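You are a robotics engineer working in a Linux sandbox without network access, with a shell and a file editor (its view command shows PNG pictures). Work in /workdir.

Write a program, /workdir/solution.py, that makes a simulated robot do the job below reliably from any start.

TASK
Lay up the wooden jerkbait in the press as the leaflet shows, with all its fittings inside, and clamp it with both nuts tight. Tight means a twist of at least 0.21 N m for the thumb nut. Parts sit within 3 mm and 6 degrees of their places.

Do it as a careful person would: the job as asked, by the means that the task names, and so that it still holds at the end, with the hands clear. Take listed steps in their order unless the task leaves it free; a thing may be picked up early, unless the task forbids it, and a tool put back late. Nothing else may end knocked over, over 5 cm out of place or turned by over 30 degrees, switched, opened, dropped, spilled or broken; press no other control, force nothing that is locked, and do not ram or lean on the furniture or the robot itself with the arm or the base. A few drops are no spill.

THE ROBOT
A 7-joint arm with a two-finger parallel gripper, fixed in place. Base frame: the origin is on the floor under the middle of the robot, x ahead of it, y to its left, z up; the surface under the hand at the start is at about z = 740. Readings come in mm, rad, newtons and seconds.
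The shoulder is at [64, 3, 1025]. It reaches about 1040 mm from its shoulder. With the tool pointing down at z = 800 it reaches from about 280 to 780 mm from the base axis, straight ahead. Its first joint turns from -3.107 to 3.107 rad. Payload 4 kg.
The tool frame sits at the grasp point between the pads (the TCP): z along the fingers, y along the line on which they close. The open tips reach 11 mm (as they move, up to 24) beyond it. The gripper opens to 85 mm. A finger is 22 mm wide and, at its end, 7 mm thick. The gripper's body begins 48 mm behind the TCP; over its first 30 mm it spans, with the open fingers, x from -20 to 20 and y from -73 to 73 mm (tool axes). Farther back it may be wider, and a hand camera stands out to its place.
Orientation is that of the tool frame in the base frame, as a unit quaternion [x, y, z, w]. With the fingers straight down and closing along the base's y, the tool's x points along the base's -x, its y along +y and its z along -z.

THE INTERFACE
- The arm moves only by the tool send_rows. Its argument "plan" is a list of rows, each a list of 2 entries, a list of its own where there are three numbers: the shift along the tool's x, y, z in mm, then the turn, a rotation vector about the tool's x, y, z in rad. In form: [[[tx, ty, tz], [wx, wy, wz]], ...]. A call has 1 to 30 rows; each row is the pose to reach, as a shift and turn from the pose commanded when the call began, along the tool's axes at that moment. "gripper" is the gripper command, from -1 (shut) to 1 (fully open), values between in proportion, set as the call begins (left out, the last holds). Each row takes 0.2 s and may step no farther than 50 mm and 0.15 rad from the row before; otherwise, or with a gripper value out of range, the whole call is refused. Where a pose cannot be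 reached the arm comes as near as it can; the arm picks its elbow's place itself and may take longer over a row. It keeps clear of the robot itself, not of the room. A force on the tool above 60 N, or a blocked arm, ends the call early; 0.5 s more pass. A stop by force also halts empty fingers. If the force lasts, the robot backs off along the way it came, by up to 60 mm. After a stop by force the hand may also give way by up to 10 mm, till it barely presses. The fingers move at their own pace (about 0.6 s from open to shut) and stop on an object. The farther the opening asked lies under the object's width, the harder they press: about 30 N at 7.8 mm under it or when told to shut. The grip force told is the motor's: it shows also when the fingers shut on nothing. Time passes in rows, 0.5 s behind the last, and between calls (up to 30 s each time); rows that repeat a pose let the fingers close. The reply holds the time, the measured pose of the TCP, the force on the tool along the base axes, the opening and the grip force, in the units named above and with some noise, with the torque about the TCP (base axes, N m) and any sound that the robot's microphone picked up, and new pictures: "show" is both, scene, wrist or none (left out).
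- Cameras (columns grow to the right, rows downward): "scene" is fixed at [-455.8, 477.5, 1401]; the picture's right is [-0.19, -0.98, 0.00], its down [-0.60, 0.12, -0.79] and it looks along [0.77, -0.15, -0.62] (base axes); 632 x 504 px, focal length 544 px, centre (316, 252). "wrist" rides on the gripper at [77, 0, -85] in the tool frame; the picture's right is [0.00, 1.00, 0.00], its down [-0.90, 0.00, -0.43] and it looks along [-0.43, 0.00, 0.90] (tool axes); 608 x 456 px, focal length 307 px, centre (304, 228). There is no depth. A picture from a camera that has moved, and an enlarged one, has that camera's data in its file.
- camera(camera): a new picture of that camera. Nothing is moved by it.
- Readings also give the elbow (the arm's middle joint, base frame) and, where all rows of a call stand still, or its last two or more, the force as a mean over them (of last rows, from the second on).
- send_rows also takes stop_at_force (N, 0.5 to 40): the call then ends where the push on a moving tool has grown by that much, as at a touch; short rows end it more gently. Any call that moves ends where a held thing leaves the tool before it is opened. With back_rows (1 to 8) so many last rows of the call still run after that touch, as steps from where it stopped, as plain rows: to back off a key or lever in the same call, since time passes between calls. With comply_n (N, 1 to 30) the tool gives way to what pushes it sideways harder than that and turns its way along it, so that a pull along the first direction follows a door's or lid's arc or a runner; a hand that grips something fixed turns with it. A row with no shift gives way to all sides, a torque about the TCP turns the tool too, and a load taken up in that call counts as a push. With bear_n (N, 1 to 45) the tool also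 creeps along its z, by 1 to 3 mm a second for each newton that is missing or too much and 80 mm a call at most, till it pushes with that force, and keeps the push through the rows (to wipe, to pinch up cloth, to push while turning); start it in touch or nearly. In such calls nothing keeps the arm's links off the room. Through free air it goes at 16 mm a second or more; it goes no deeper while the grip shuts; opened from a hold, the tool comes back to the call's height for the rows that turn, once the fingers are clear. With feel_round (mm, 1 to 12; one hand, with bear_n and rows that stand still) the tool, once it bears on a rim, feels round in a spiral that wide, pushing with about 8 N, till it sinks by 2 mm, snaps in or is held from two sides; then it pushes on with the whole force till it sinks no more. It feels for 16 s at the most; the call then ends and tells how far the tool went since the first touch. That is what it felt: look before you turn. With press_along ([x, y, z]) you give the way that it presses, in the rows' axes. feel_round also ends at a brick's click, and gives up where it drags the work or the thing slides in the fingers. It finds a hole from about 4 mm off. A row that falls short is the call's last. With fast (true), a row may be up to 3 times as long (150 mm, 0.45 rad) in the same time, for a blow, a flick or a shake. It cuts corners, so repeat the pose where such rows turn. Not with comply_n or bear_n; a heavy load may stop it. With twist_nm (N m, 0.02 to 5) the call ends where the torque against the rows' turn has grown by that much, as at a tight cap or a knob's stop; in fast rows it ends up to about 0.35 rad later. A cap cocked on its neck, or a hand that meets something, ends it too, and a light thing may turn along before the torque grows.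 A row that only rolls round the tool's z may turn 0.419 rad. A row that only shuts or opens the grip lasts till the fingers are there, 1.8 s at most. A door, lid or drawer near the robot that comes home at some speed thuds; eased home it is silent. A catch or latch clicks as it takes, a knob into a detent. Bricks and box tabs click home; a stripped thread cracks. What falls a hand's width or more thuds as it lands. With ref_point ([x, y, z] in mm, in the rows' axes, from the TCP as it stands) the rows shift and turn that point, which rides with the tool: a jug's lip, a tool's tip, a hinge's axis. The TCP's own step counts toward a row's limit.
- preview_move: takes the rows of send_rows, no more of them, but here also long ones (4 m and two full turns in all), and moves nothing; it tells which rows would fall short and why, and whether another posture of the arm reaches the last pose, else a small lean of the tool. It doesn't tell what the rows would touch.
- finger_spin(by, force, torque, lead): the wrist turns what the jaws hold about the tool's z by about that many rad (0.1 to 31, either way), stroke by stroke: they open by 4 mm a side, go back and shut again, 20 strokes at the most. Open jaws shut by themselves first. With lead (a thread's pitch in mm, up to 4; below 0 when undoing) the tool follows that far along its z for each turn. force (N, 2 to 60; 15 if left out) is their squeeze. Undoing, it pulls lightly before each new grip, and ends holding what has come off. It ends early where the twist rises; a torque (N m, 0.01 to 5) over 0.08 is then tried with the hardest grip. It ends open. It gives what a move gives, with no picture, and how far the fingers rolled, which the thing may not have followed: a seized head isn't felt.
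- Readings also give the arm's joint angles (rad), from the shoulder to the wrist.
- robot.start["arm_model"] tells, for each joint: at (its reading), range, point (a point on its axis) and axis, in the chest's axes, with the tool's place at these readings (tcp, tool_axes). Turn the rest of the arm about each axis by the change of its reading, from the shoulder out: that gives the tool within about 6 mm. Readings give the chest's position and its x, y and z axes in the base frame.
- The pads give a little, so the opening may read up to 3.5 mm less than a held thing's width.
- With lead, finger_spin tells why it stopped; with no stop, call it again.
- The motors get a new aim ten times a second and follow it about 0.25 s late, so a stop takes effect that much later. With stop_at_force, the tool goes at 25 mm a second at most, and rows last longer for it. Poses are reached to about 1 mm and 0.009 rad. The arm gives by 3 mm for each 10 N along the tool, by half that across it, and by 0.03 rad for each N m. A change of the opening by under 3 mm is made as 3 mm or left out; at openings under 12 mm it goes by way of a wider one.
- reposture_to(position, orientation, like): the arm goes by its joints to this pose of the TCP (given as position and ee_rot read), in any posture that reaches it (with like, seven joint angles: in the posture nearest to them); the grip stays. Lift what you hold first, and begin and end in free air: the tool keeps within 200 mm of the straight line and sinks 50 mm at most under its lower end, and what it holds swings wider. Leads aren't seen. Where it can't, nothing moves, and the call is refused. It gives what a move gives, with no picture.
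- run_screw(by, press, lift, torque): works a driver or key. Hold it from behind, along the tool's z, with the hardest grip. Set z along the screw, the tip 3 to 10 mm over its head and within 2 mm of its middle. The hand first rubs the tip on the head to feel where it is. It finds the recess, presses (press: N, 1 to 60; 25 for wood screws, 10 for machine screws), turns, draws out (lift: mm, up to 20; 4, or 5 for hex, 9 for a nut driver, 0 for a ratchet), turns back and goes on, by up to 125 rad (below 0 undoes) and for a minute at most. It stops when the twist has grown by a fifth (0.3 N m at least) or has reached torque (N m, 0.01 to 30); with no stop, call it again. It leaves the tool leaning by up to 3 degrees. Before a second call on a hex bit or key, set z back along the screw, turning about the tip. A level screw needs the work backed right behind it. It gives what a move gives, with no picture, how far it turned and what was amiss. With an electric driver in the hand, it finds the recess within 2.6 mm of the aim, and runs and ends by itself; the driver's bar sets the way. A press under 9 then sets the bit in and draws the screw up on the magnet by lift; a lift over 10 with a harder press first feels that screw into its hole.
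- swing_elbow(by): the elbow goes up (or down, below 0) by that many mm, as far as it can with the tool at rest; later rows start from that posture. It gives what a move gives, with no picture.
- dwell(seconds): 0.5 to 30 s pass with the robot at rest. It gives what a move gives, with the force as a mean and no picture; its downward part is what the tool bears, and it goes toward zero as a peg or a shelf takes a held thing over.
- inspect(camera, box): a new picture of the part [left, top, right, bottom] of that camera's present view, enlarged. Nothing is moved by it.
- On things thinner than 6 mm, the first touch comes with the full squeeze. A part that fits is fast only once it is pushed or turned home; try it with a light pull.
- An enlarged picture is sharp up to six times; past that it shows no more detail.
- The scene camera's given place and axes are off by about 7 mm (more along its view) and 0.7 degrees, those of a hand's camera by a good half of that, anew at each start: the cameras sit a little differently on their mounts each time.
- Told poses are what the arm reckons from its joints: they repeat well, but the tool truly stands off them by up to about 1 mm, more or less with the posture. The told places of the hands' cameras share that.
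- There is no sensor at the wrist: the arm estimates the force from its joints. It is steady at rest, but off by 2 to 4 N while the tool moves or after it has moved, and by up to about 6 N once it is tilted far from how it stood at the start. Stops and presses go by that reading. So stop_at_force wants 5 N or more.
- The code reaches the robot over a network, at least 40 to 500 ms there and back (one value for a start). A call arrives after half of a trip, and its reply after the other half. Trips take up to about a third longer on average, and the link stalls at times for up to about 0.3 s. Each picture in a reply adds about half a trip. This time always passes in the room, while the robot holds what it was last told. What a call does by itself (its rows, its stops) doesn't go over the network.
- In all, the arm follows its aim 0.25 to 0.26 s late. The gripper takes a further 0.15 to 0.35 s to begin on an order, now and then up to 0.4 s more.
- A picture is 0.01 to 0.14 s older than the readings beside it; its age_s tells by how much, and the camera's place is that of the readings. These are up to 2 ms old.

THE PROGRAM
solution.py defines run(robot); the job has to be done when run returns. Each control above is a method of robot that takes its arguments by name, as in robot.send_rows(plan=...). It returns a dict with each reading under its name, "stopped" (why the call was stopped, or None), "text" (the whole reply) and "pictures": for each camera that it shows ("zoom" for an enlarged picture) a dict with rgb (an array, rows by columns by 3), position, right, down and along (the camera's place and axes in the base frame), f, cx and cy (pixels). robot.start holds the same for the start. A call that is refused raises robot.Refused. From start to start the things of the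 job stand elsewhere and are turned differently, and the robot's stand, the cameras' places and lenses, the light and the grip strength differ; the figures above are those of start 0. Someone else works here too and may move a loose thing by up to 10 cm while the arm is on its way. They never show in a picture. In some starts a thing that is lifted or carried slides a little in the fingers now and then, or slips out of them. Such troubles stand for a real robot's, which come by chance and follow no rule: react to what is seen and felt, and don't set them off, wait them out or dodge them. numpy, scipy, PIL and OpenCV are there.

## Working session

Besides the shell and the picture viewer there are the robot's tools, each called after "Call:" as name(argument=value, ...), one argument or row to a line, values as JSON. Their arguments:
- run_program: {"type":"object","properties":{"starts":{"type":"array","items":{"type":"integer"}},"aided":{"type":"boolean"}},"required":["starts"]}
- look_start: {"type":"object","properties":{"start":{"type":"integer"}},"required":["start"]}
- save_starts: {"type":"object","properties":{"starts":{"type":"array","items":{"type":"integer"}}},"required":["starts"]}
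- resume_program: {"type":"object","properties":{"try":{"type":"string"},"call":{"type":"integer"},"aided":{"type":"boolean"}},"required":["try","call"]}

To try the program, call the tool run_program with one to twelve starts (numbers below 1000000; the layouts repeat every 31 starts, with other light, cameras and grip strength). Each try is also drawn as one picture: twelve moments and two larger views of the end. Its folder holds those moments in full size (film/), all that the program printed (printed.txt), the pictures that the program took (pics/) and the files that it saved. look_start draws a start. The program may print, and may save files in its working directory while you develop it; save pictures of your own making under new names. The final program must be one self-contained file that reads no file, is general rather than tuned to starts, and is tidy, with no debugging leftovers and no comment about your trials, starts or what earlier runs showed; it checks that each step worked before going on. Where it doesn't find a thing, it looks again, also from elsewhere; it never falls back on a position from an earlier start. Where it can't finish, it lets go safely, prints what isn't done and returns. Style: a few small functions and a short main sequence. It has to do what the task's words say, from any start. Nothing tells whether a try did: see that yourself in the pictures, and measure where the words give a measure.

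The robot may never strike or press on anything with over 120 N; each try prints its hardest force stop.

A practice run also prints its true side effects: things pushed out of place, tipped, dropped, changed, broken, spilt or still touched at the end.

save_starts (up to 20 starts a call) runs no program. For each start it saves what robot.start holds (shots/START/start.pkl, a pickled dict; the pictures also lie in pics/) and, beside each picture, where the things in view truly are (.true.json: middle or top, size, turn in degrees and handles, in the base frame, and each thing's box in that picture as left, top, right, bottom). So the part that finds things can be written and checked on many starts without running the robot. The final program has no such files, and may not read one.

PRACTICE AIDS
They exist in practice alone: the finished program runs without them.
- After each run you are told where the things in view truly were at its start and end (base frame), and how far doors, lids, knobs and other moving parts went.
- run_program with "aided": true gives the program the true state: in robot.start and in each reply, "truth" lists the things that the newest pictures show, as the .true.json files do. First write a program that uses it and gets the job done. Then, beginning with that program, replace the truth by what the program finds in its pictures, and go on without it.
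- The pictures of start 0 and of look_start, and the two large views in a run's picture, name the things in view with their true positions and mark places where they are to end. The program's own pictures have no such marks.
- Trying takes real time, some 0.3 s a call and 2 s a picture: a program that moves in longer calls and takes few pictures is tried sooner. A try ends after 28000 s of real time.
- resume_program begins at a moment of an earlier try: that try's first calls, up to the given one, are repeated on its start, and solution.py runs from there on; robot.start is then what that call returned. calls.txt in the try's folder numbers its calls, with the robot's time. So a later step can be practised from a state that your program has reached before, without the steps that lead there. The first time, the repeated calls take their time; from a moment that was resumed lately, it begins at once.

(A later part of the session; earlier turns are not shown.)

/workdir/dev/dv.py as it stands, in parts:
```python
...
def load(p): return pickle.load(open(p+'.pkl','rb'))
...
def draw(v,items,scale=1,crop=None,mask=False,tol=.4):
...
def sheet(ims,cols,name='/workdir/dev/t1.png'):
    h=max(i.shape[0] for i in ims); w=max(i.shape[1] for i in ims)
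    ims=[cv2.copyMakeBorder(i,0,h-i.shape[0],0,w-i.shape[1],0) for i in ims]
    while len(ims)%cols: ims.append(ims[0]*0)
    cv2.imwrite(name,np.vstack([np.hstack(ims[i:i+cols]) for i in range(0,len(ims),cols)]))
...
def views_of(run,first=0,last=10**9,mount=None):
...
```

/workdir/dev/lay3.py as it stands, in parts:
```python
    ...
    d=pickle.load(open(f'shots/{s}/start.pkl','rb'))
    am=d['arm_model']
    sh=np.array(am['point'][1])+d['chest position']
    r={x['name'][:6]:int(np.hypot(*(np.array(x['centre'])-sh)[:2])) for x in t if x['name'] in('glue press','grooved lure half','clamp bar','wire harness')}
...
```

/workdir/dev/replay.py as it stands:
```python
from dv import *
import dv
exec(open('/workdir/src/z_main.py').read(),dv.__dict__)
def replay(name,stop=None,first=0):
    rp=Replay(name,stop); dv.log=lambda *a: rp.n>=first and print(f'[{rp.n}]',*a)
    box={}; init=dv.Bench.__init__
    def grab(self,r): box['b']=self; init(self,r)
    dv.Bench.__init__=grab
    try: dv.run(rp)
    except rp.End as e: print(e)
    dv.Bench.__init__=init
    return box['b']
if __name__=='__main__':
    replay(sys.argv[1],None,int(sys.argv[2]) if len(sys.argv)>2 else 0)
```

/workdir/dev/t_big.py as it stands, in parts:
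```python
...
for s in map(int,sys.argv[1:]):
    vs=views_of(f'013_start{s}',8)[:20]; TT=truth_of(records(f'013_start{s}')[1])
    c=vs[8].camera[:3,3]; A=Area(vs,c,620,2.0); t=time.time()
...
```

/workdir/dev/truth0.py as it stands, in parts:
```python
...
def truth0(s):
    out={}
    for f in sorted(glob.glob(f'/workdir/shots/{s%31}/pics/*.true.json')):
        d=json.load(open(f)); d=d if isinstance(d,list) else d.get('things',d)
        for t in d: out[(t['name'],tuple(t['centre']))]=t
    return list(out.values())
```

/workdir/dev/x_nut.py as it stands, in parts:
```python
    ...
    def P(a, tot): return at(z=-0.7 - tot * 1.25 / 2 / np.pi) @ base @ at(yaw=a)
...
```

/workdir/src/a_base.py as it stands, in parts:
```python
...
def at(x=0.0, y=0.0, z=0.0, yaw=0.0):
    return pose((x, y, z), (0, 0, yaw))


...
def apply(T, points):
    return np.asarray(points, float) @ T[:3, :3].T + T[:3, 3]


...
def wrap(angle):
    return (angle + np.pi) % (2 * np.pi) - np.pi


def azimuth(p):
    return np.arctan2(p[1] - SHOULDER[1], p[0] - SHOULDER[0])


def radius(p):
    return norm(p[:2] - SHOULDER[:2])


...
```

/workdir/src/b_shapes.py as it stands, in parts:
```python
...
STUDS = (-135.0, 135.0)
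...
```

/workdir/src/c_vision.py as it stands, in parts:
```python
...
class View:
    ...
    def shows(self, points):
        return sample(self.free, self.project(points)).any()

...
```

```bash
cd /workdir && cut -c1-250 runs/016_start2/log.txt | sed 's/stopped in row/STOP/; s/: the torque grew.*//' 
```

```text
[0] start [  1.09 329.03 842.1   -0.06   0.01   0.02] F [-1.5, -0.4, 1.3] M [0.1, -0.16, -0.15] w 29.2 23.9 q [ 0.77  0.43 -0.39  2.15  0.26  0.62 -0.32] t 415.1 STOP 4: the force on the tool changed by as much as was asked; the commanded p
[1] turn 1.13 [  1.09 328.77 841.9   -1.19   0.     0.01] F [-1.5, -2.0, 0.5] M [0.47, -0.08, -0.04] w 29.2 23.9 q [ 1.45  0.41  0.48  2.19 -0.33  0.62 -0.83] t 416.9 None None
[4] shut [  1.09 328.09 841.4    1.2    0.     0.01] F [-2.1, -1.6, -0.1] M [0.06, 0.04, -0.04] w 28.9 23.3 q [ 0.28  0.76 -1.22  2.14  0.92  0.94  0.25] t 421.9 None None
[5] turn 3.54 [  1.09 328.13 840.5   -1.2    0.01   0.01] F [1.6, -2.9, -0.1] M [0.45, 0.33, -0.43] w 28.1 23.9 q [ 1.48  0.41  0.52  2.19 -0.37  0.62 -0.8 ] t 424.1 None None
[8] shut [  1.09 328.4  840.9    1.21   0.01   0.02] F [-1.6, -1.5, 0.5] M [-0.19, 0.21, 0.04] w 28.1 24.2 q [ 0.28  0.74 -1.19  2.14  0.89  0.92  0.29] t 428.8 None None
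[9] turn 5.95 [  1.09 328.22 840.3   -1.21   0.01   0.01] F [0.8, -2.7, -1.0] M [0.11, 0.29, 0.06] w 27.8 23.9 q [ 1.49  0.42  0.54  2.19 -0.39  0.63 -0.79] t 431.1 None None
[12] shut [  1.09 328.1  840.7    1.2    0.01   0.01] F [-1.6, -2.3, -0.4] M [0.19, 0.18, 0.11] w 28.1 23.7 q [ 0.29  0.73 -1.17  2.15  0.89  0.9   0.28] t 436.4 None None
[13] turn 8.35 [  1.09 328.04 840.1   -1.21   0.01   0.01] F [0.3, -6.2, -0.4] M [0.49, 0.5, -0.01] w 27.8 24.1 q [ 1.51  0.43  0.57  2.19 -0.41  0.64 -0.76] t 438.6 None None
[16] shut [  1.09 328.7  840.     1.2    0.     0.02] F [-0.7, -1.4, 1.6] M [0.18, 0.22, -0.05] w 28.5 23.2 q [ 0.32  0.71 -1.13  2.14  0.85  0.88  0.32] t 443.7 None None
[17] turn 10.76 [  1.09 328.5  839.6   -1.2    0.01   0.01] F [1.1, -3.6, 0.7] M [0.26, -0.01, -0.06] w 27.8 23.4 q [ 1.53  0.43  0.6   2.19 -0.43  0.64 -0.74] t 445.9 None None
[20] shut [  1.09 328.31 839.4    1.2    0.01   0.01] F [-0.8, -3.3, 1.2] M [0.17, 0.23, 0.16] w 28.1 23.8 q [ 0.32  0.7  -1.11  2.15  0.85  0.86  0.33] t 451.0 None None
[21] turn 13.16 [  1.09 328.27 838.9   -1.21   0.01   0.01] F [1.2, -6.6, -0.1] M [0.66, 0.02, 0.08] w 28.1 23.7 q [ 1.55  0.44  0.63  2.2  -0.45  0.64 -0.72] t 453.1 None None
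[24] shut [  1.09 328.35 839.3    1.2    0.01   0.01] F [-2.2, -2.8, 1.8] M [0.01, 0.12, -0.03] w 28.5 23.9 q [ 0.34  0.68 -1.08  2.15  0.82  0.84  0.35] t 458.6 None None
[25] turn 15.57 [  1.09 328.41 838.4   -1.21   0.01   0.01] F [4.3, -7.0, -0.8] M [0.52, 0.58, 0.18] w 27.8 23.8 q [ 1.58  0.45  0.66  2.2  -0.47  0.65 -0.69] t 460.9 None None
[28] shut [  1.09 328.57 838.2    1.2    0.01   0.02] F [-3.7, -2.7, -0.2] M [0.22, -0.06, 0.08] w 28.5 23.8 q [ 0.35  0.66 -1.05  2.15  0.8   0.82  0.38] t 466.9 None None
[29] turn 17.98 [  1.09 328.45 837.8   -1.21   0.01   0.01] F [1.3, -3.6, 0.0] M [0.02, 0.39, -0.17] w 28.1 23.6 q [ 1.59  0.45  0.69  2.2  -0.5   0.65 -0.67] t 469.2 None None
[32] shut [  1.09 328.44 837.6    1.2    0.01   0.02] F [-0.8, -2.6, 1.5] M [0.05, 0.3, 0.03] w 28.5 23.8 q [ 0.36  0.65 -1.03  2.15  0.78  0.81  0.4 ] t 474.8 None None
[33] turn 20.39 [  1.09 328.22 837.2   -1.21   0.01   0.01] F [1.5, -5.5, -0.2] M [0.41, 0.01, 0.1] w 28.1 23.8 q [ 1.62  0.46  0.72  2.2  -0.52  0.66 -0.65] t 477.0 None None
[36] shut [  1.09 328.23 837.9    1.2    0.01   0.02] F [-2.1, -3.5, 1.0] M [0.14, -0.15, 0.17] w 28.1 23.6 q [ 0.38  0.64 -1.    2.15  0.76  0.79  0.42] t 482.6 None None
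[37] turn 22.79 [  1.09 328.18 837.5   -1.2    0.02   0.01] F [0.5, -5.0, -0.3] M [0.46, 0.11, -0.1] w 28.1 23.6 q [ 1.63  0.47  0.74  2.2  -0.54  0.67 -0.62] t 484.7 None None
[40] shut [  1.09 328.26 837.     1.2    0.01   0.01] F [-1.5, -1.3, -0.9] M [0.07, 0.02, -0.12] w 28.5 23.6 q [ 0.4   0.61 -0.95  2.15  0.73  0.76  0.46] t 490.0 None None
[41] turn 25.20 [  1.09 328.36 836.5   -1.21   0.01   0.01] F [1.5, -4.9, -1.0] M [0.2, 0.13, -0.11] w 27.8 24.3 q [ 1.68  0.49  0.81  2.2  -0.58  0.68 -0.57] t 492.2 None None
[44] shut [  1.09 328.31 836.     1.2    0.01   0.01] F [-3.7, -1.2, 1.6] M [-0.17, -0.12, -0.22] w 28.5 23.6 q [ 0.42  0.59 -0.92  2.15  0.7   0.74  0.48] t 497.9 None None
[45] turn 27.60 [  1.09 328.4  835.6   -1.21   0.02   0.01] F [-1.6, -5.0, -0.3] M [0.37, 0.07, 0.07] w 28.1 23.4 q [ 1.68  0.5   0.83  2.2  -0.61  0.69 -0.54] t 501.2 None None
[48] shut [  1.09 328.39 836.3    1.2    0.01   0.02] F [-2.0, -0.7, 2.2] M [0.04, 0.22, 0.05] w 28.5 24.4 q [ 0.46  0.57 -0.86  2.15  0.66  0.72  0.53] t 506.8 None None
[49] turn 30.00 [  1.09 328.22 835.9   -1.21   0.01   0.01] F [0.0, -2.3, -0.6] M [0.04, 0.07, -0.14] w 27.8 23.8 q [ 1.73  0.52  0.89  2.2  -0.64  0.71 -0.51] t 509.0 None None
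[52] shut [  1.09 328.22 835.4    1.2    0.     0.02] F [-0.7, -3.1, -0.2] M [0.17, 0.37, 0.14] w 28.1 23.8 q [ 0.47  0.56 -0.84  2.15  0.65  0.71  0.54] t 513.8 None None
[53] turn 32.40 [  1.09 328.17 835.1   -1.2    0.02   0.01] F [-1.4, -2.6, -0.5] M [0.37, 0.34, -0.15] w 28.1 23.6 q [ 1.74  0.53  0.92  2.21 -0.67  0.73 -0.47] t 515.9 None None
[56] shut [  1.09 328.19 834.8    1.2    0.01   0.01] F [-0.3, 0.2, -0.7] M [-0.28, 0.32, -0.11] w 28.5 24.1 q [ 0.48  0.55 -0.8   2.16  0.61  0.69  0.58] t 521.2 None None
[57] turn 34.80 [  1.09 328.17 834.5   -1.2    0.02   0.01] F [-1.3, -3.2, -0.2] M [0.51, 0.13, -0.03] w 28.1 23.7 q [ 1.76  0.54  0.95  2.21 -0.69  0.74 -0.44] t 523.5 None None
[60] shut [  1.09 327.87 834.1    1.2    0.01   0.01] F [1.2, -3.6, -0.3] M [0.34, 0.61, 0.12] w 28.5 24.0 q [ 0.52  0.54 -0.77  2.16  0.59  0.68  0.6 ] t 528.3 None None
[61] turn 37.20 [  1.09 327.86 833.6   -1.2    0.02   0.01] F [-1.4, -4.4, -0.4] M [0.65, 0.37, -0.09] w 28.1 23.9 q [ 1.78  0.56  0.97  2.21 -0.72  0.75 -0.42] t 530.6 None None
[64] shut [  1.09 328.13 833.6    1.21   0.     0.01] F [-1.9, -2.5, 0.8] M [0.04, 0.09, 0.1] w 28.1 23.7 q [ 0.53  0.54 -0.75  2.16  0.58  0.67  0.61] t 535.4 None None
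[65] turn 39.61 [  1.09 328.41 834.5   -1.2    0.01   0.01] F [-0.8, -2.4, 1.3] M [-0.1, 0.18, -0.07] w 28.1 23.7 q [ 1.8   0.57  1.01  2.2  -0.73  0.77 -0.41] t 538.1 None None
[68] shut [  1.09 328.13 832.9    1.2    0.     0.02] F [-3.5, -2.4, 1.0] M [0.09, -0.24, 0.14] w 28.5 23.6 q [ 0.55  0.53 -0.72  2.16  0.56  0.67  0.62] t 542.7 None None
[69] turn 42.01 [  1.09 328.49 833.7   -1.21   0.01   0.01] F [0.3, -3.5, -0.9] M [0.01, -0.04, -0.05] w 28.1 23.4 q [ 1.82  0.59  1.04  2.2  -0.75  0.79 -0.39] t 546.2 None None
[72] shut [  1.09 328.08 832.8    1.2    0.01   0.01] F [-1.7, -2.3, 2.4] M [0.05, 0.22, -0.1] w 28.5 23.4 q [ 0.57  0.52 -0.69  2.16  0.53  0.65  0.65] t 550.9 None None
[73] turn 42.20 [  1.09 327.69 832.1    1.02   0.01   0.02] F [0.1, -1.3, 0.0] M [0.03, 0.44, 0.0] w 28.9 23.8 q [ 0.65  0.48 -0.56  2.16  0.42  0.62  0.59] t 551.9 STOP 2
[74] still [  1.09 327.69 832.1    1.02   0.01   0.02] F [0.8, -0.4, -0.2] M [0.16, 0.38, 0.02] w 28.9 24.3 q [ 0.65  0.48 -0.56  2.16  0.42  0.62  0.59] t 553.0 None None
[75] open [  1.09 327.52 832.1    1.02   0.01   0.02] F [2.0, -1.4, -0.1] M [-0.06, 0.54, -0.08] w 40.3 0.0 q [ 0.65  0.48 -0.56  2.16  0.42  0.62  0.59] t 554.2 None None
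[76] back [  1.09 329.05 832.9    1.2    0.01   0.02] F [1.1, -0.3, -1.7] M [-0.09, 0.27, -0.02] w 40.3 0.1 q [ 0.61  0.5  -0.61  2.15  0.46  0.64  0.74] t 556.4 None None
[77] shut [  1.09 327.92 833.3    1.2    0.01   0.02] F [-1.4, -3.1, -1.1] M [0.29, 0.2, -0.27] w 28.5 23.8 q [ 0.61  0.5  -0.61  2.15  0.46  0.64  0.74] t 557.6 None None
[78] turn 42.32 [  1.08 327.05 832.4    1.08   0.01   0.02] F [0.3, -0.5, 0.2] M [0.0, 0.18, 0.05] w 28.1 23.5 q [ 0.67  0.47 -0.52  2.16  0.38  0.61  0.7 ] t 558.5 STOP 2
[79] still [  1.08 327.18 832.5    1.08   0.02   0.02] F [1.2, -0.2, -0.1] M [-0.05, 0.31, 0.19] w 28.1 24.1 q [ 0.67  0.48 -0.52  2.16  0.37  0.61  0.71] t 559.7 None None
[80] open [  1.08 327.18 832.5    1.07   0.02   0.02] F [1.2, 0.5, -0.1] M [-0.13, 0.24, 0.13] w 40.0 0.1 q [ 0.67  0.48 -0.52  2.16  0.37  0.61  0.7 ] t 560.9 None None
[81] back [  1.09 329.8  833.8    1.19   0.01   0.02] F [-0.1, -0.5, -1.0] M [0.01, 0.17, -0.16] w 40.0 0.0 q [ 0.65  0.48 -0.55  2.15  0.4   0.63  0.79] t 563.0 None None
[82] shut [  1.09 328.18 834.2    1.19   0.01   0.02] F [-2.5, -3.7, 1.4] M [0.11, 0.34, -0.09] w 28.5 23.6 q [ 0.65  0.48 -0.55  2.15  0.4   0.63  0.79] t 564.2 None None
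[83] turn 42.50 [  1.09 327.61 832.7    1.03   0.01   0.03] F [-0.4, -1.7, 0.5] M [0.05, 0.02, -0.09] w 28.9 23.4 q [ 0.75  0.46 -0.42  2.16  0.29  0.6   0.73] t 565.1 STOP 2
[84] still [  1.09 327.61 832.7    1.03   0.02   0.03] F [-0.1, -3.6, 0.5] M [0.16, -0.11, 0.18] w 28.9 23.9 q [ 0.74  0.46 -0.42  2.16  0.29  0.6   0.74] t 566.3 None None
[85] open [  1.09 327.79 834.2    1.02   0.02   0.02] F [0.0, -1.1, -1.0] M [0.1, 0.22, 0.07] w 40.3 0.2 q [ 0.74  0.46 -0.43  2.16  0.29  0.61  0.74] t 567.9 None None
```

```bash
cd /workdir/dev && cat > t_a.py <<'E'
from dv import *
def recs(run):
    f=open(f'/workdir/runs/{run}/rec.pkl','rb'); s=pickle.load(f); R=[]
    while True:
        try: R.append(pickle.load(f))
        except EOFError: return s,R
for run,first in [('016_start2',0),('015_start14',330)]:
    s,R=recs(run); last=None
    for i,(n,k,r) in enumerate(R):
        if isinstance(r,dict) and i>=first:
            d=[(t['name'][:5],t['centre'],t['yaw']) for t in r.get('truth') or [] if ('nut' in t['name'] and t['centre'][2]>800) or 'press' in t['name']]
            if str(d)!=last and (i<10 or i>58): print(run,i+1,d)
            last=str(d)
    print(R[-1][2]['truth'][:12])
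E
python3 t_a.py | cut -c1-1500
```

```text
016_start2 1 [('glue ', [330.0, 357.0, 777.0], 29.0), ('thumb', [212.0, 290.0, 821.0], -154.0)]
016_start2 2 [('glue ', [330.0, 357.0, 777.0], 29.0), ('thumb', [212.0, 290.0, 821.0], -155.0)]
016_start2 5 [('glue ', [330.0, 357.0, 777.0], 29.0), ('thumb', [212.0, 290.0, 820.0], 63.0)]
016_start2 9 [('glue ', [330.0, 357.0, 777.0], 29.0), ('thumb', [212.0, 290.0, 820.0], -75.0)]
016_start2 60 [('glue ', [329.0, 357.0, 777.0], 29.0), ('thumb', [212.0, 291.0, 814.0], 106.0)]
016_start2 61 [('glue ', [329.0, 357.0, 777.0], 29.0), ('thumb', [212.0, 290.0, 814.0], -30.0)]
016_start2 64 [('glue ', [329.0, 357.0, 777.0], 29.0), ('thumb', [212.0, 290.0, 814.0], -29.0)]
016_start2 65 [('glue ', [329.0, 357.0, 777.0], 29.0), ('thumb', [212.0, 290.0, 813.0], -121.0)]
016_start2 69 [('glue ', [329.0, 357.0, 777.0], 29.0), ('thumb', [211.0, 291.0, 813.0], -121.0)]
016_start2 73 [('glue ', [329.0, 357.0, 777.0], 29.0), ('thumb', [211.0, 290.0, 813.0], -121.0)]
016_start2 78 [('glue ', [329.0, 356.0, 777.0], 29.0), ('thumb', [211.0, 290.0, 813.0], -121.0)]
016_start2 83 [('glue ', [329.0, 356.0, 777.0], 29.0), ('thumb', [211.0, 290.0, 813.0], -122.0)]
[{'name': 'glue press', 'centre': [329.0, 356.0, 777.0], 'size': [310.0, 90.0, 73.0], 'yaw': 29.0, 'tilt': 0, 'foot_top_z': [740.0, 813.0]}, {'name': 'grooved lure half', 'centre': [329.0, 356.0, 763.0], 'size': [200.0, 54.0, 17.0], 'yaw': 29.0, 'tilt': 0, 'foot_top_z': [755.0, 772.0]}, {'name': 'wire harness', 'centre': [337.0, 341.0, 770.0], 'size': [227.0, 46.0, 2.0], 'yaw': 29.0, 'tilt': 0, 'foot_top_z': [769.0, 771.0]}, {'name': 'large lead weight', 'centre': [324.0, 338.0, 774.0], 'size': [14.0, 14.0, 20.0], 'yaw': -16.0, 'tilt': 0, 'foot_top_z': [764.0, 784.0]}, {'name': 'medium lead weight',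 'centre': [295.0, 323.0, 774.0], 'size': [12.0, 12.0, 20.0], 'yaw': -138.0, 'tilt': 0, 'foot_top_z': [764.0, 784.0]}, {'name': 'small lead weight', 'centre': [347.0, 352.0, 774.0], 'size': [9.0, 9.0, 20.0], 'yaw': 178.0, 'tilt': 0, 'foot_top_z': [764.0, 784.0]}, {'name': 'red rattle', 'centre': [316.0, 364.0, 774.0], 'size': [12.0, 12.0, 20.0], 'yaw': 72.0, 'tilt': 0, 'foot_top_z': [764.0, 784.0]}, {'name': 'beech dowel', 'centre': [277.0, 341.0, 774.0], 'size': [8.0, 8.0, 20.0], 'yaw': 157.0, 'tilt': 0, 'foot_top_z': [764.0, 784.0]}, {'name': 'beech dowel', 'centre': [358.0, 386.0, 774.0], 'size': [8.0, 8.0, 20.0], 'yaw': -13.0, 'tilt': 0, 'foot_top_z': [764.0, 784.0]}, {'name': 'plain lure half', 'centre': [328.0, 356.0, 780.0], 'size': [200.0, 54.0, 17.0], 'yaw': 29.0, 'tilt': 0, 'foot_top_z': [772.0, 789.0]}, {'name': 'clamp bar', 'centre': [330.0, 357.0, 797.0], 'size': [300.
015_start14 331 [('glue ', [400.0, 390.0, 777.0], -115.0), ('thumb', [458.0, 512.0, 830.0], -13.0)]
015_start14 332 [('glue ', [400.0, 390.0, 777.0], -115.0), ('thumb', [458.0, 512.0, 824.0], -13.0)]
015_start14 333 [('glue ', [400.0, 390.0, 777.0], -115.0), ('thumb', [458.0, 512.0, 821.0], -17.0)]
015_start14 334 [('glue ', [400.0, 390.0, 777.0], -115.0), ('thumb', [458.0, 512.0, 818.0], 172.0)]
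015_start14 335 [('glue ', [400.0, 390.0, 777.0], -115.0), ('thumb', [458.0, 512.0, 815.0], 171.0)]
015_start14 336 [('glue ', [400.0, 390.0, 777.0], -115.0), ('thumb', [458.0, 512.0, 813.0], -35.0)]
015_start14 352 [('glue ', [400.0, 390.0, 777.0], -115.0), ('thumb', [458.0, 512.0, 813.0], -35.0), ('thumb', [706.0, 149.0, 823.0], 48.0)]
015_start14 354 [('glue ', [400.0, 390.0, 777.0], -115.0), ('thumb', [458.0, 512.0, 813.0], -35.0), ('thumb', [381.0, 214.0, 895.0], 81.0)]
015_start14 356 [('glue ', [400.0, 390.0, 777.0], -115.0), ('thumb', [458.0, 512.0, 813.0], -35.0), ('thumb', [282.0, 300.0, 895.0], 81.0)]
015_start14 358 [('glue ', [400.0, 390.0, 777.0], -115.0), ('thumb', [458.0, 512.0, 813.0], -35.0), ('thumb', [341.0, 268.0, 829.0], 81.0)]
015_start14 360 [('glue ', [400.0, 390.0, 777.0], -115.0), ('thumb', [458.0, 512.0, 813.0], -35.0), ('thumb', [342.0, 269.0, 824.0], 81.0)]
015_start14 361 [('glue ', [400.0, 390.0, 777.0], -115.0), ('thumb', [458.0, 512.0, 813.0], -35.0), ('thumb', [342.0, 268.0, 821.0], 80.0)]
015_start14 362 [('glue ', [400.0, 390.0, 777.0], -115.0), ('thumb', [458.0, 512.0, 813.0], -35.0), ('thumb', [342.0, 268.0, 818.0], -158.0)]
015_start14 363 [('glue ', [400.0, 390.0, 777.0], -115.0), ('thumb', [458.0, 512.0, 813.0], -35.0), ('thumb', [342.0, 268.0, 815.0], -158.0)]
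015_start14 364 [('glue ', [400.0, 390.0, 777.0], -115.0), ('thumb', [458.0, 512.0, 813.0], -35.0), ('thumb', [342.0, 268.0, 813.0], 63.0)]
[{'name': 'glue press', 'centre': [400.0, 390.0, 777.0], 'size': [310.0, 90.0, 73.0], 'yaw': -115.0, 'tilt': 0, 'foot_top_z': [740.0, 813.0]}, {'name': 'grooved lure half', 'centre': [401.0, 390.0, 763.0], 'size': [200.0, 54.0, 17.0], 'yaw': -115.0, 'tilt': 0, 'foot_top_z': [755.0, 772.0]}, {'name': 'wire harness', 'centre': [276.0, 604.0, 762.0], 'size': [227.0, 46.0, 2.0], 'yaw': -43.0, 'tilt': 0, 'foot_top_z': [761.0, 763.0]}, {'name': 'large lead weight', 'centre': [394.0, 407.0, 774.0], 'size': [14.0, 14.0, 20.0], 'yaw': 103.0, 'tilt': 0, 'foot_top_z': [764.0, 784.0]}, {'name': 'medium lead weight', 'centre': [409.0, 437.0, 774.0], 'size': [12.0, 12.0, 20.0], 'yaw': -51.0, 'tilt': 0, 'foot_top_z': [764.0, 784.0]}, {'name': 'small lead weight', 'centre': [384.0, 384.0, 774.0], 'size': [9.0, 9.0, 20.0], 'yaw': 167.0, 'tilt': 0, 'foot_top_z': [764.0, 784.0]}, {'name': 'red rattle', 'centre': [417.0, 392.0, 774.0], 'size': [12.0, 12.0, 20.0], 'yaw': -4.0, 'tilt': 0, 'foot_top_z': [764.0, 784.0]}, {'name': 'beech dowel', 'centre': [394.0, 350.0, 774.0], 'size': [8.0, 8.0, 20.0], 'yaw': -95.0, 'tilt': 0, 'foot_top_z': [764.0, 784.0]}, {'name': 'beech dowel', 'centre': [434.0, 433.0, 774.0], 'size': [8.0, 8.0, 20.0], 'yaw': -163.0, 'tilt': 0, 'foot_top_z': [764.0, 784.0]}, {'name': 'plain lure half', 'centre': [401.0, 391.0, 780.0], 'size': [200.0, 54.0, 17.0], 'yaw': -115.0, 'tilt': 0, 'foot_top_z': [772.0, 789.0]}, {'name': 'clamp bar', 'centre': [400.0, 390.0, 797.0], 'size'
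```

```bash
cd /workdir/dev
cat t_plan.py truth0.py; time python3 t_plan.py 2>&1 | tail -40 | cut -c1-200
```

```text
from replay import *
b=replay(sys.argv[1],51,999)
for p in b.parts:
    t=time.time(); g=b.choose_grasp(p,[]); c,seat=b.best_seat(p,g,[p.host.pose@s for s in p.seats()]); print(p.name,to_polar(p.pose@g),g[:3,3],round(lowest_finger(g,p.width),1),round(c,2),to_polar(seat@g),round(time.time()-t,1)); p.pose=seat
import json,glob,numpy as np
def truth0(s):
    out={}
    for f in sorted(glob.glob(f'/workdir/shots/{s%31}/pics/*.true.json')):
        d=json.load(open(f)); d=d if isinstance(d,list) else d.get('things',d)
        for t in d: out[(t['name'],tuple(t['centre']))]=t
    return list(out.values())
Traceback (most recent call last):
  File "/workdir/dev/t_plan.py", line 2, in <module>
    b=replay(sys.argv[1],51,999)
             ~~~~~~~~^^^
IndexError: list index out of range
real	0m0.605s
user	0m0.646s
sys	0m0.082s
```

```bash
cd /workdir/dev && ls ../shots | tr '\n' ' '; cat > t_a.py <<'E'
from dv import *
from truth0 import truth0
for s in range(31):
    T=truth0(s); p=[t for t in T if 'press' in t['name']][0]; P=at(*p['centre'][:2],772,np.radians(p['yaw']))
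    st=[apply(P,(x,0,0)) for x in STUDS]
    odd=[(t['name'],t['centre'],t['yaw'],t['tilt']) for t in T if t.get('tilt',0)>2 and 'leaflet' not in t['name']]
    print(s,'studs r',[round(radius(q)) for q in st],'az %.2f'%azimuth(P[:3,3]),'rel %.0f'%np.degrees(wrap(np.radians(p['yaw'])-azimuth(P[:3,3]))),odd)
E
python3 t_a.py
```

```text
0 1 10 11 12 13 14 15 16 17 18 19 2 20 21 22 23 24 25 26 27 28 29 3 30 4 5 6 7 8 9 0 studs r [557, 518] az 0.89 rel 99 [('clamp bar', [590.0, -20.0, 761.0], 135.0, 13)]
1 studs r [698, 436] az 0.95 rel 167 []
2 studs r [329, 574] az 0.92 rel -24 []
3 studs r [698, 565] az 1.01 rel -120 []
4 studs r [791, 521] az 1.13 rel -178 []
5 studs r [656, 400] az 0.66 rel -162 [('beech dowel', [663.0, 225.0, 753.0], -8.0, 90), ('beech dowel', [587.0, 179.0, 753.0], 166.0, 90)]
6 studs r [462, 600] az 0.93 rel -58 []
7 studs r [432, 692] az 1.04 rel -15 []
8 studs r [684, 420] az 0.98 rel -168 []
9 studs r [485, 711] az 0.94 rel -33 [('thumb nut', [484.0, 320.0, 753.0], -149.0, 58)]
10 studs r [543, 421] az 0.93 rel 118 [('clamp bar', [638.0, 38.0, 759.0], -38.0, 4)]
11 studs r [491, 527] az 0.98 rel -82 []
12 studs r [397, 614] az 0.81 rel 36 []
13 studs r [599, 330] az 0.67 rel -175 []
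14 studs r [648, 389] az 0.85 rel -164 [('clamp bar', [716.0, 46.0, 759.0], 129.0, 4)]
15 studs r [669, 399] az 0.75 rel 180 []
16 studs r [474, 614] az 0.98 rel -58 []
17 studs r [423, 690] az 0.81 rel 9 []
18 studs r [641, 378] az 0.80 rel 167 [('clamp bar', [747.0, 168.0, 760.0], 125.0, 13)]
19 studs r [500, 452] az 0.79 rel 101 [('beech dowel', [572.0, -17.0, 758.0], -82.0, 49)]
20 studs r [590, 672] az 1.03 rel 72 []
21 studs r [729, 613] az 0.96 rel 116 []
22 studs r [641, 371] az 0.93 rel 177 []
23 studs r [489, 660] az 0.99 rel -50 []
24 studs r [491, 641] az 0.94 rel 55 []
25 studs r [630, 413] az 0.83 rel -144 []
26 studs r [593, 451] az 0.88 rel -122 []
27 studs r [640, 391] az 0.96 rel 158 [('large lead weight', [537.0, 198.0, 747.0], -133.0, 90)]
28 studs r [514, 591] az 0.79 rel 73 [('large lead weight', [527.0, 203.0, 747.0], -135.0, 90), ('clamp bar', [756.0, 101.0, 762.0], -135.0, 5)]
29 studs r [392, 640] az 0.79 rel 23 []
30 studs r [560, 469] az 0.97 rel 110 []
```

```bash
cd /workdir/dev && cat > t_a.py <<'E'
from dv import *
from truth0 import truth0
import pickle
sh=[]
for s in range(31):
    st=pickle.load(open(f'/workdir/shots/{s}/start.pkl','rb')); sh.append(np.r_[st['chest position'],st['arm_model']['joints'][0]['point'] if 'joints' in st['arm_model'] else 0])
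print(np.ptp(sh,axis=0),sh[0])
ims=[]
for s,c in [(27,(537,198,747)),(28,(527,203,747)),(9,(484,320,753)),(5,(663,225,753)),(5,(587,179,753)),(18,(747,168,760))]:
    V=views_of(f'013_start{s}',8); c=np.array(c,float)
    V=[v for v in V if v.shows(c[None])]
    V.sort(key=lambda v:norm(v.camera[:2,3]-c[:2]))
    for v in V[:2]:
        im=draw(v,[],crop=(c,90 if s!=18 else 250)); cv2.putText(im,str(s),(5,25),0,1,(0,255,0),2); ims.append(im)
sheet(ims,4)
for s in (27,28,9,19,5):
    print(s,[(t['name'],t['centre'],t['yaw'],t['size']) for t in truth0(s) if 'weights' in t['name']][:1])
E
python3 t_a.py
```

```text
[0.3 0.4 0.3 0. ] [  -0.    -0.  1024.7    0. ]
27 []
28 [('weights board', [612.0, 99.0, 747.0], -45.0, [240.0, 310.0, 15.0])]
9 [('weights board', [637.0, 286.0, 747.0], -48.0, [240.0, 310.0, 15.0])]
19 []
5 [('weights board', [650.0, 101.0, 747.0], -46.0, [240.0, 310.0, 15.0])]
```

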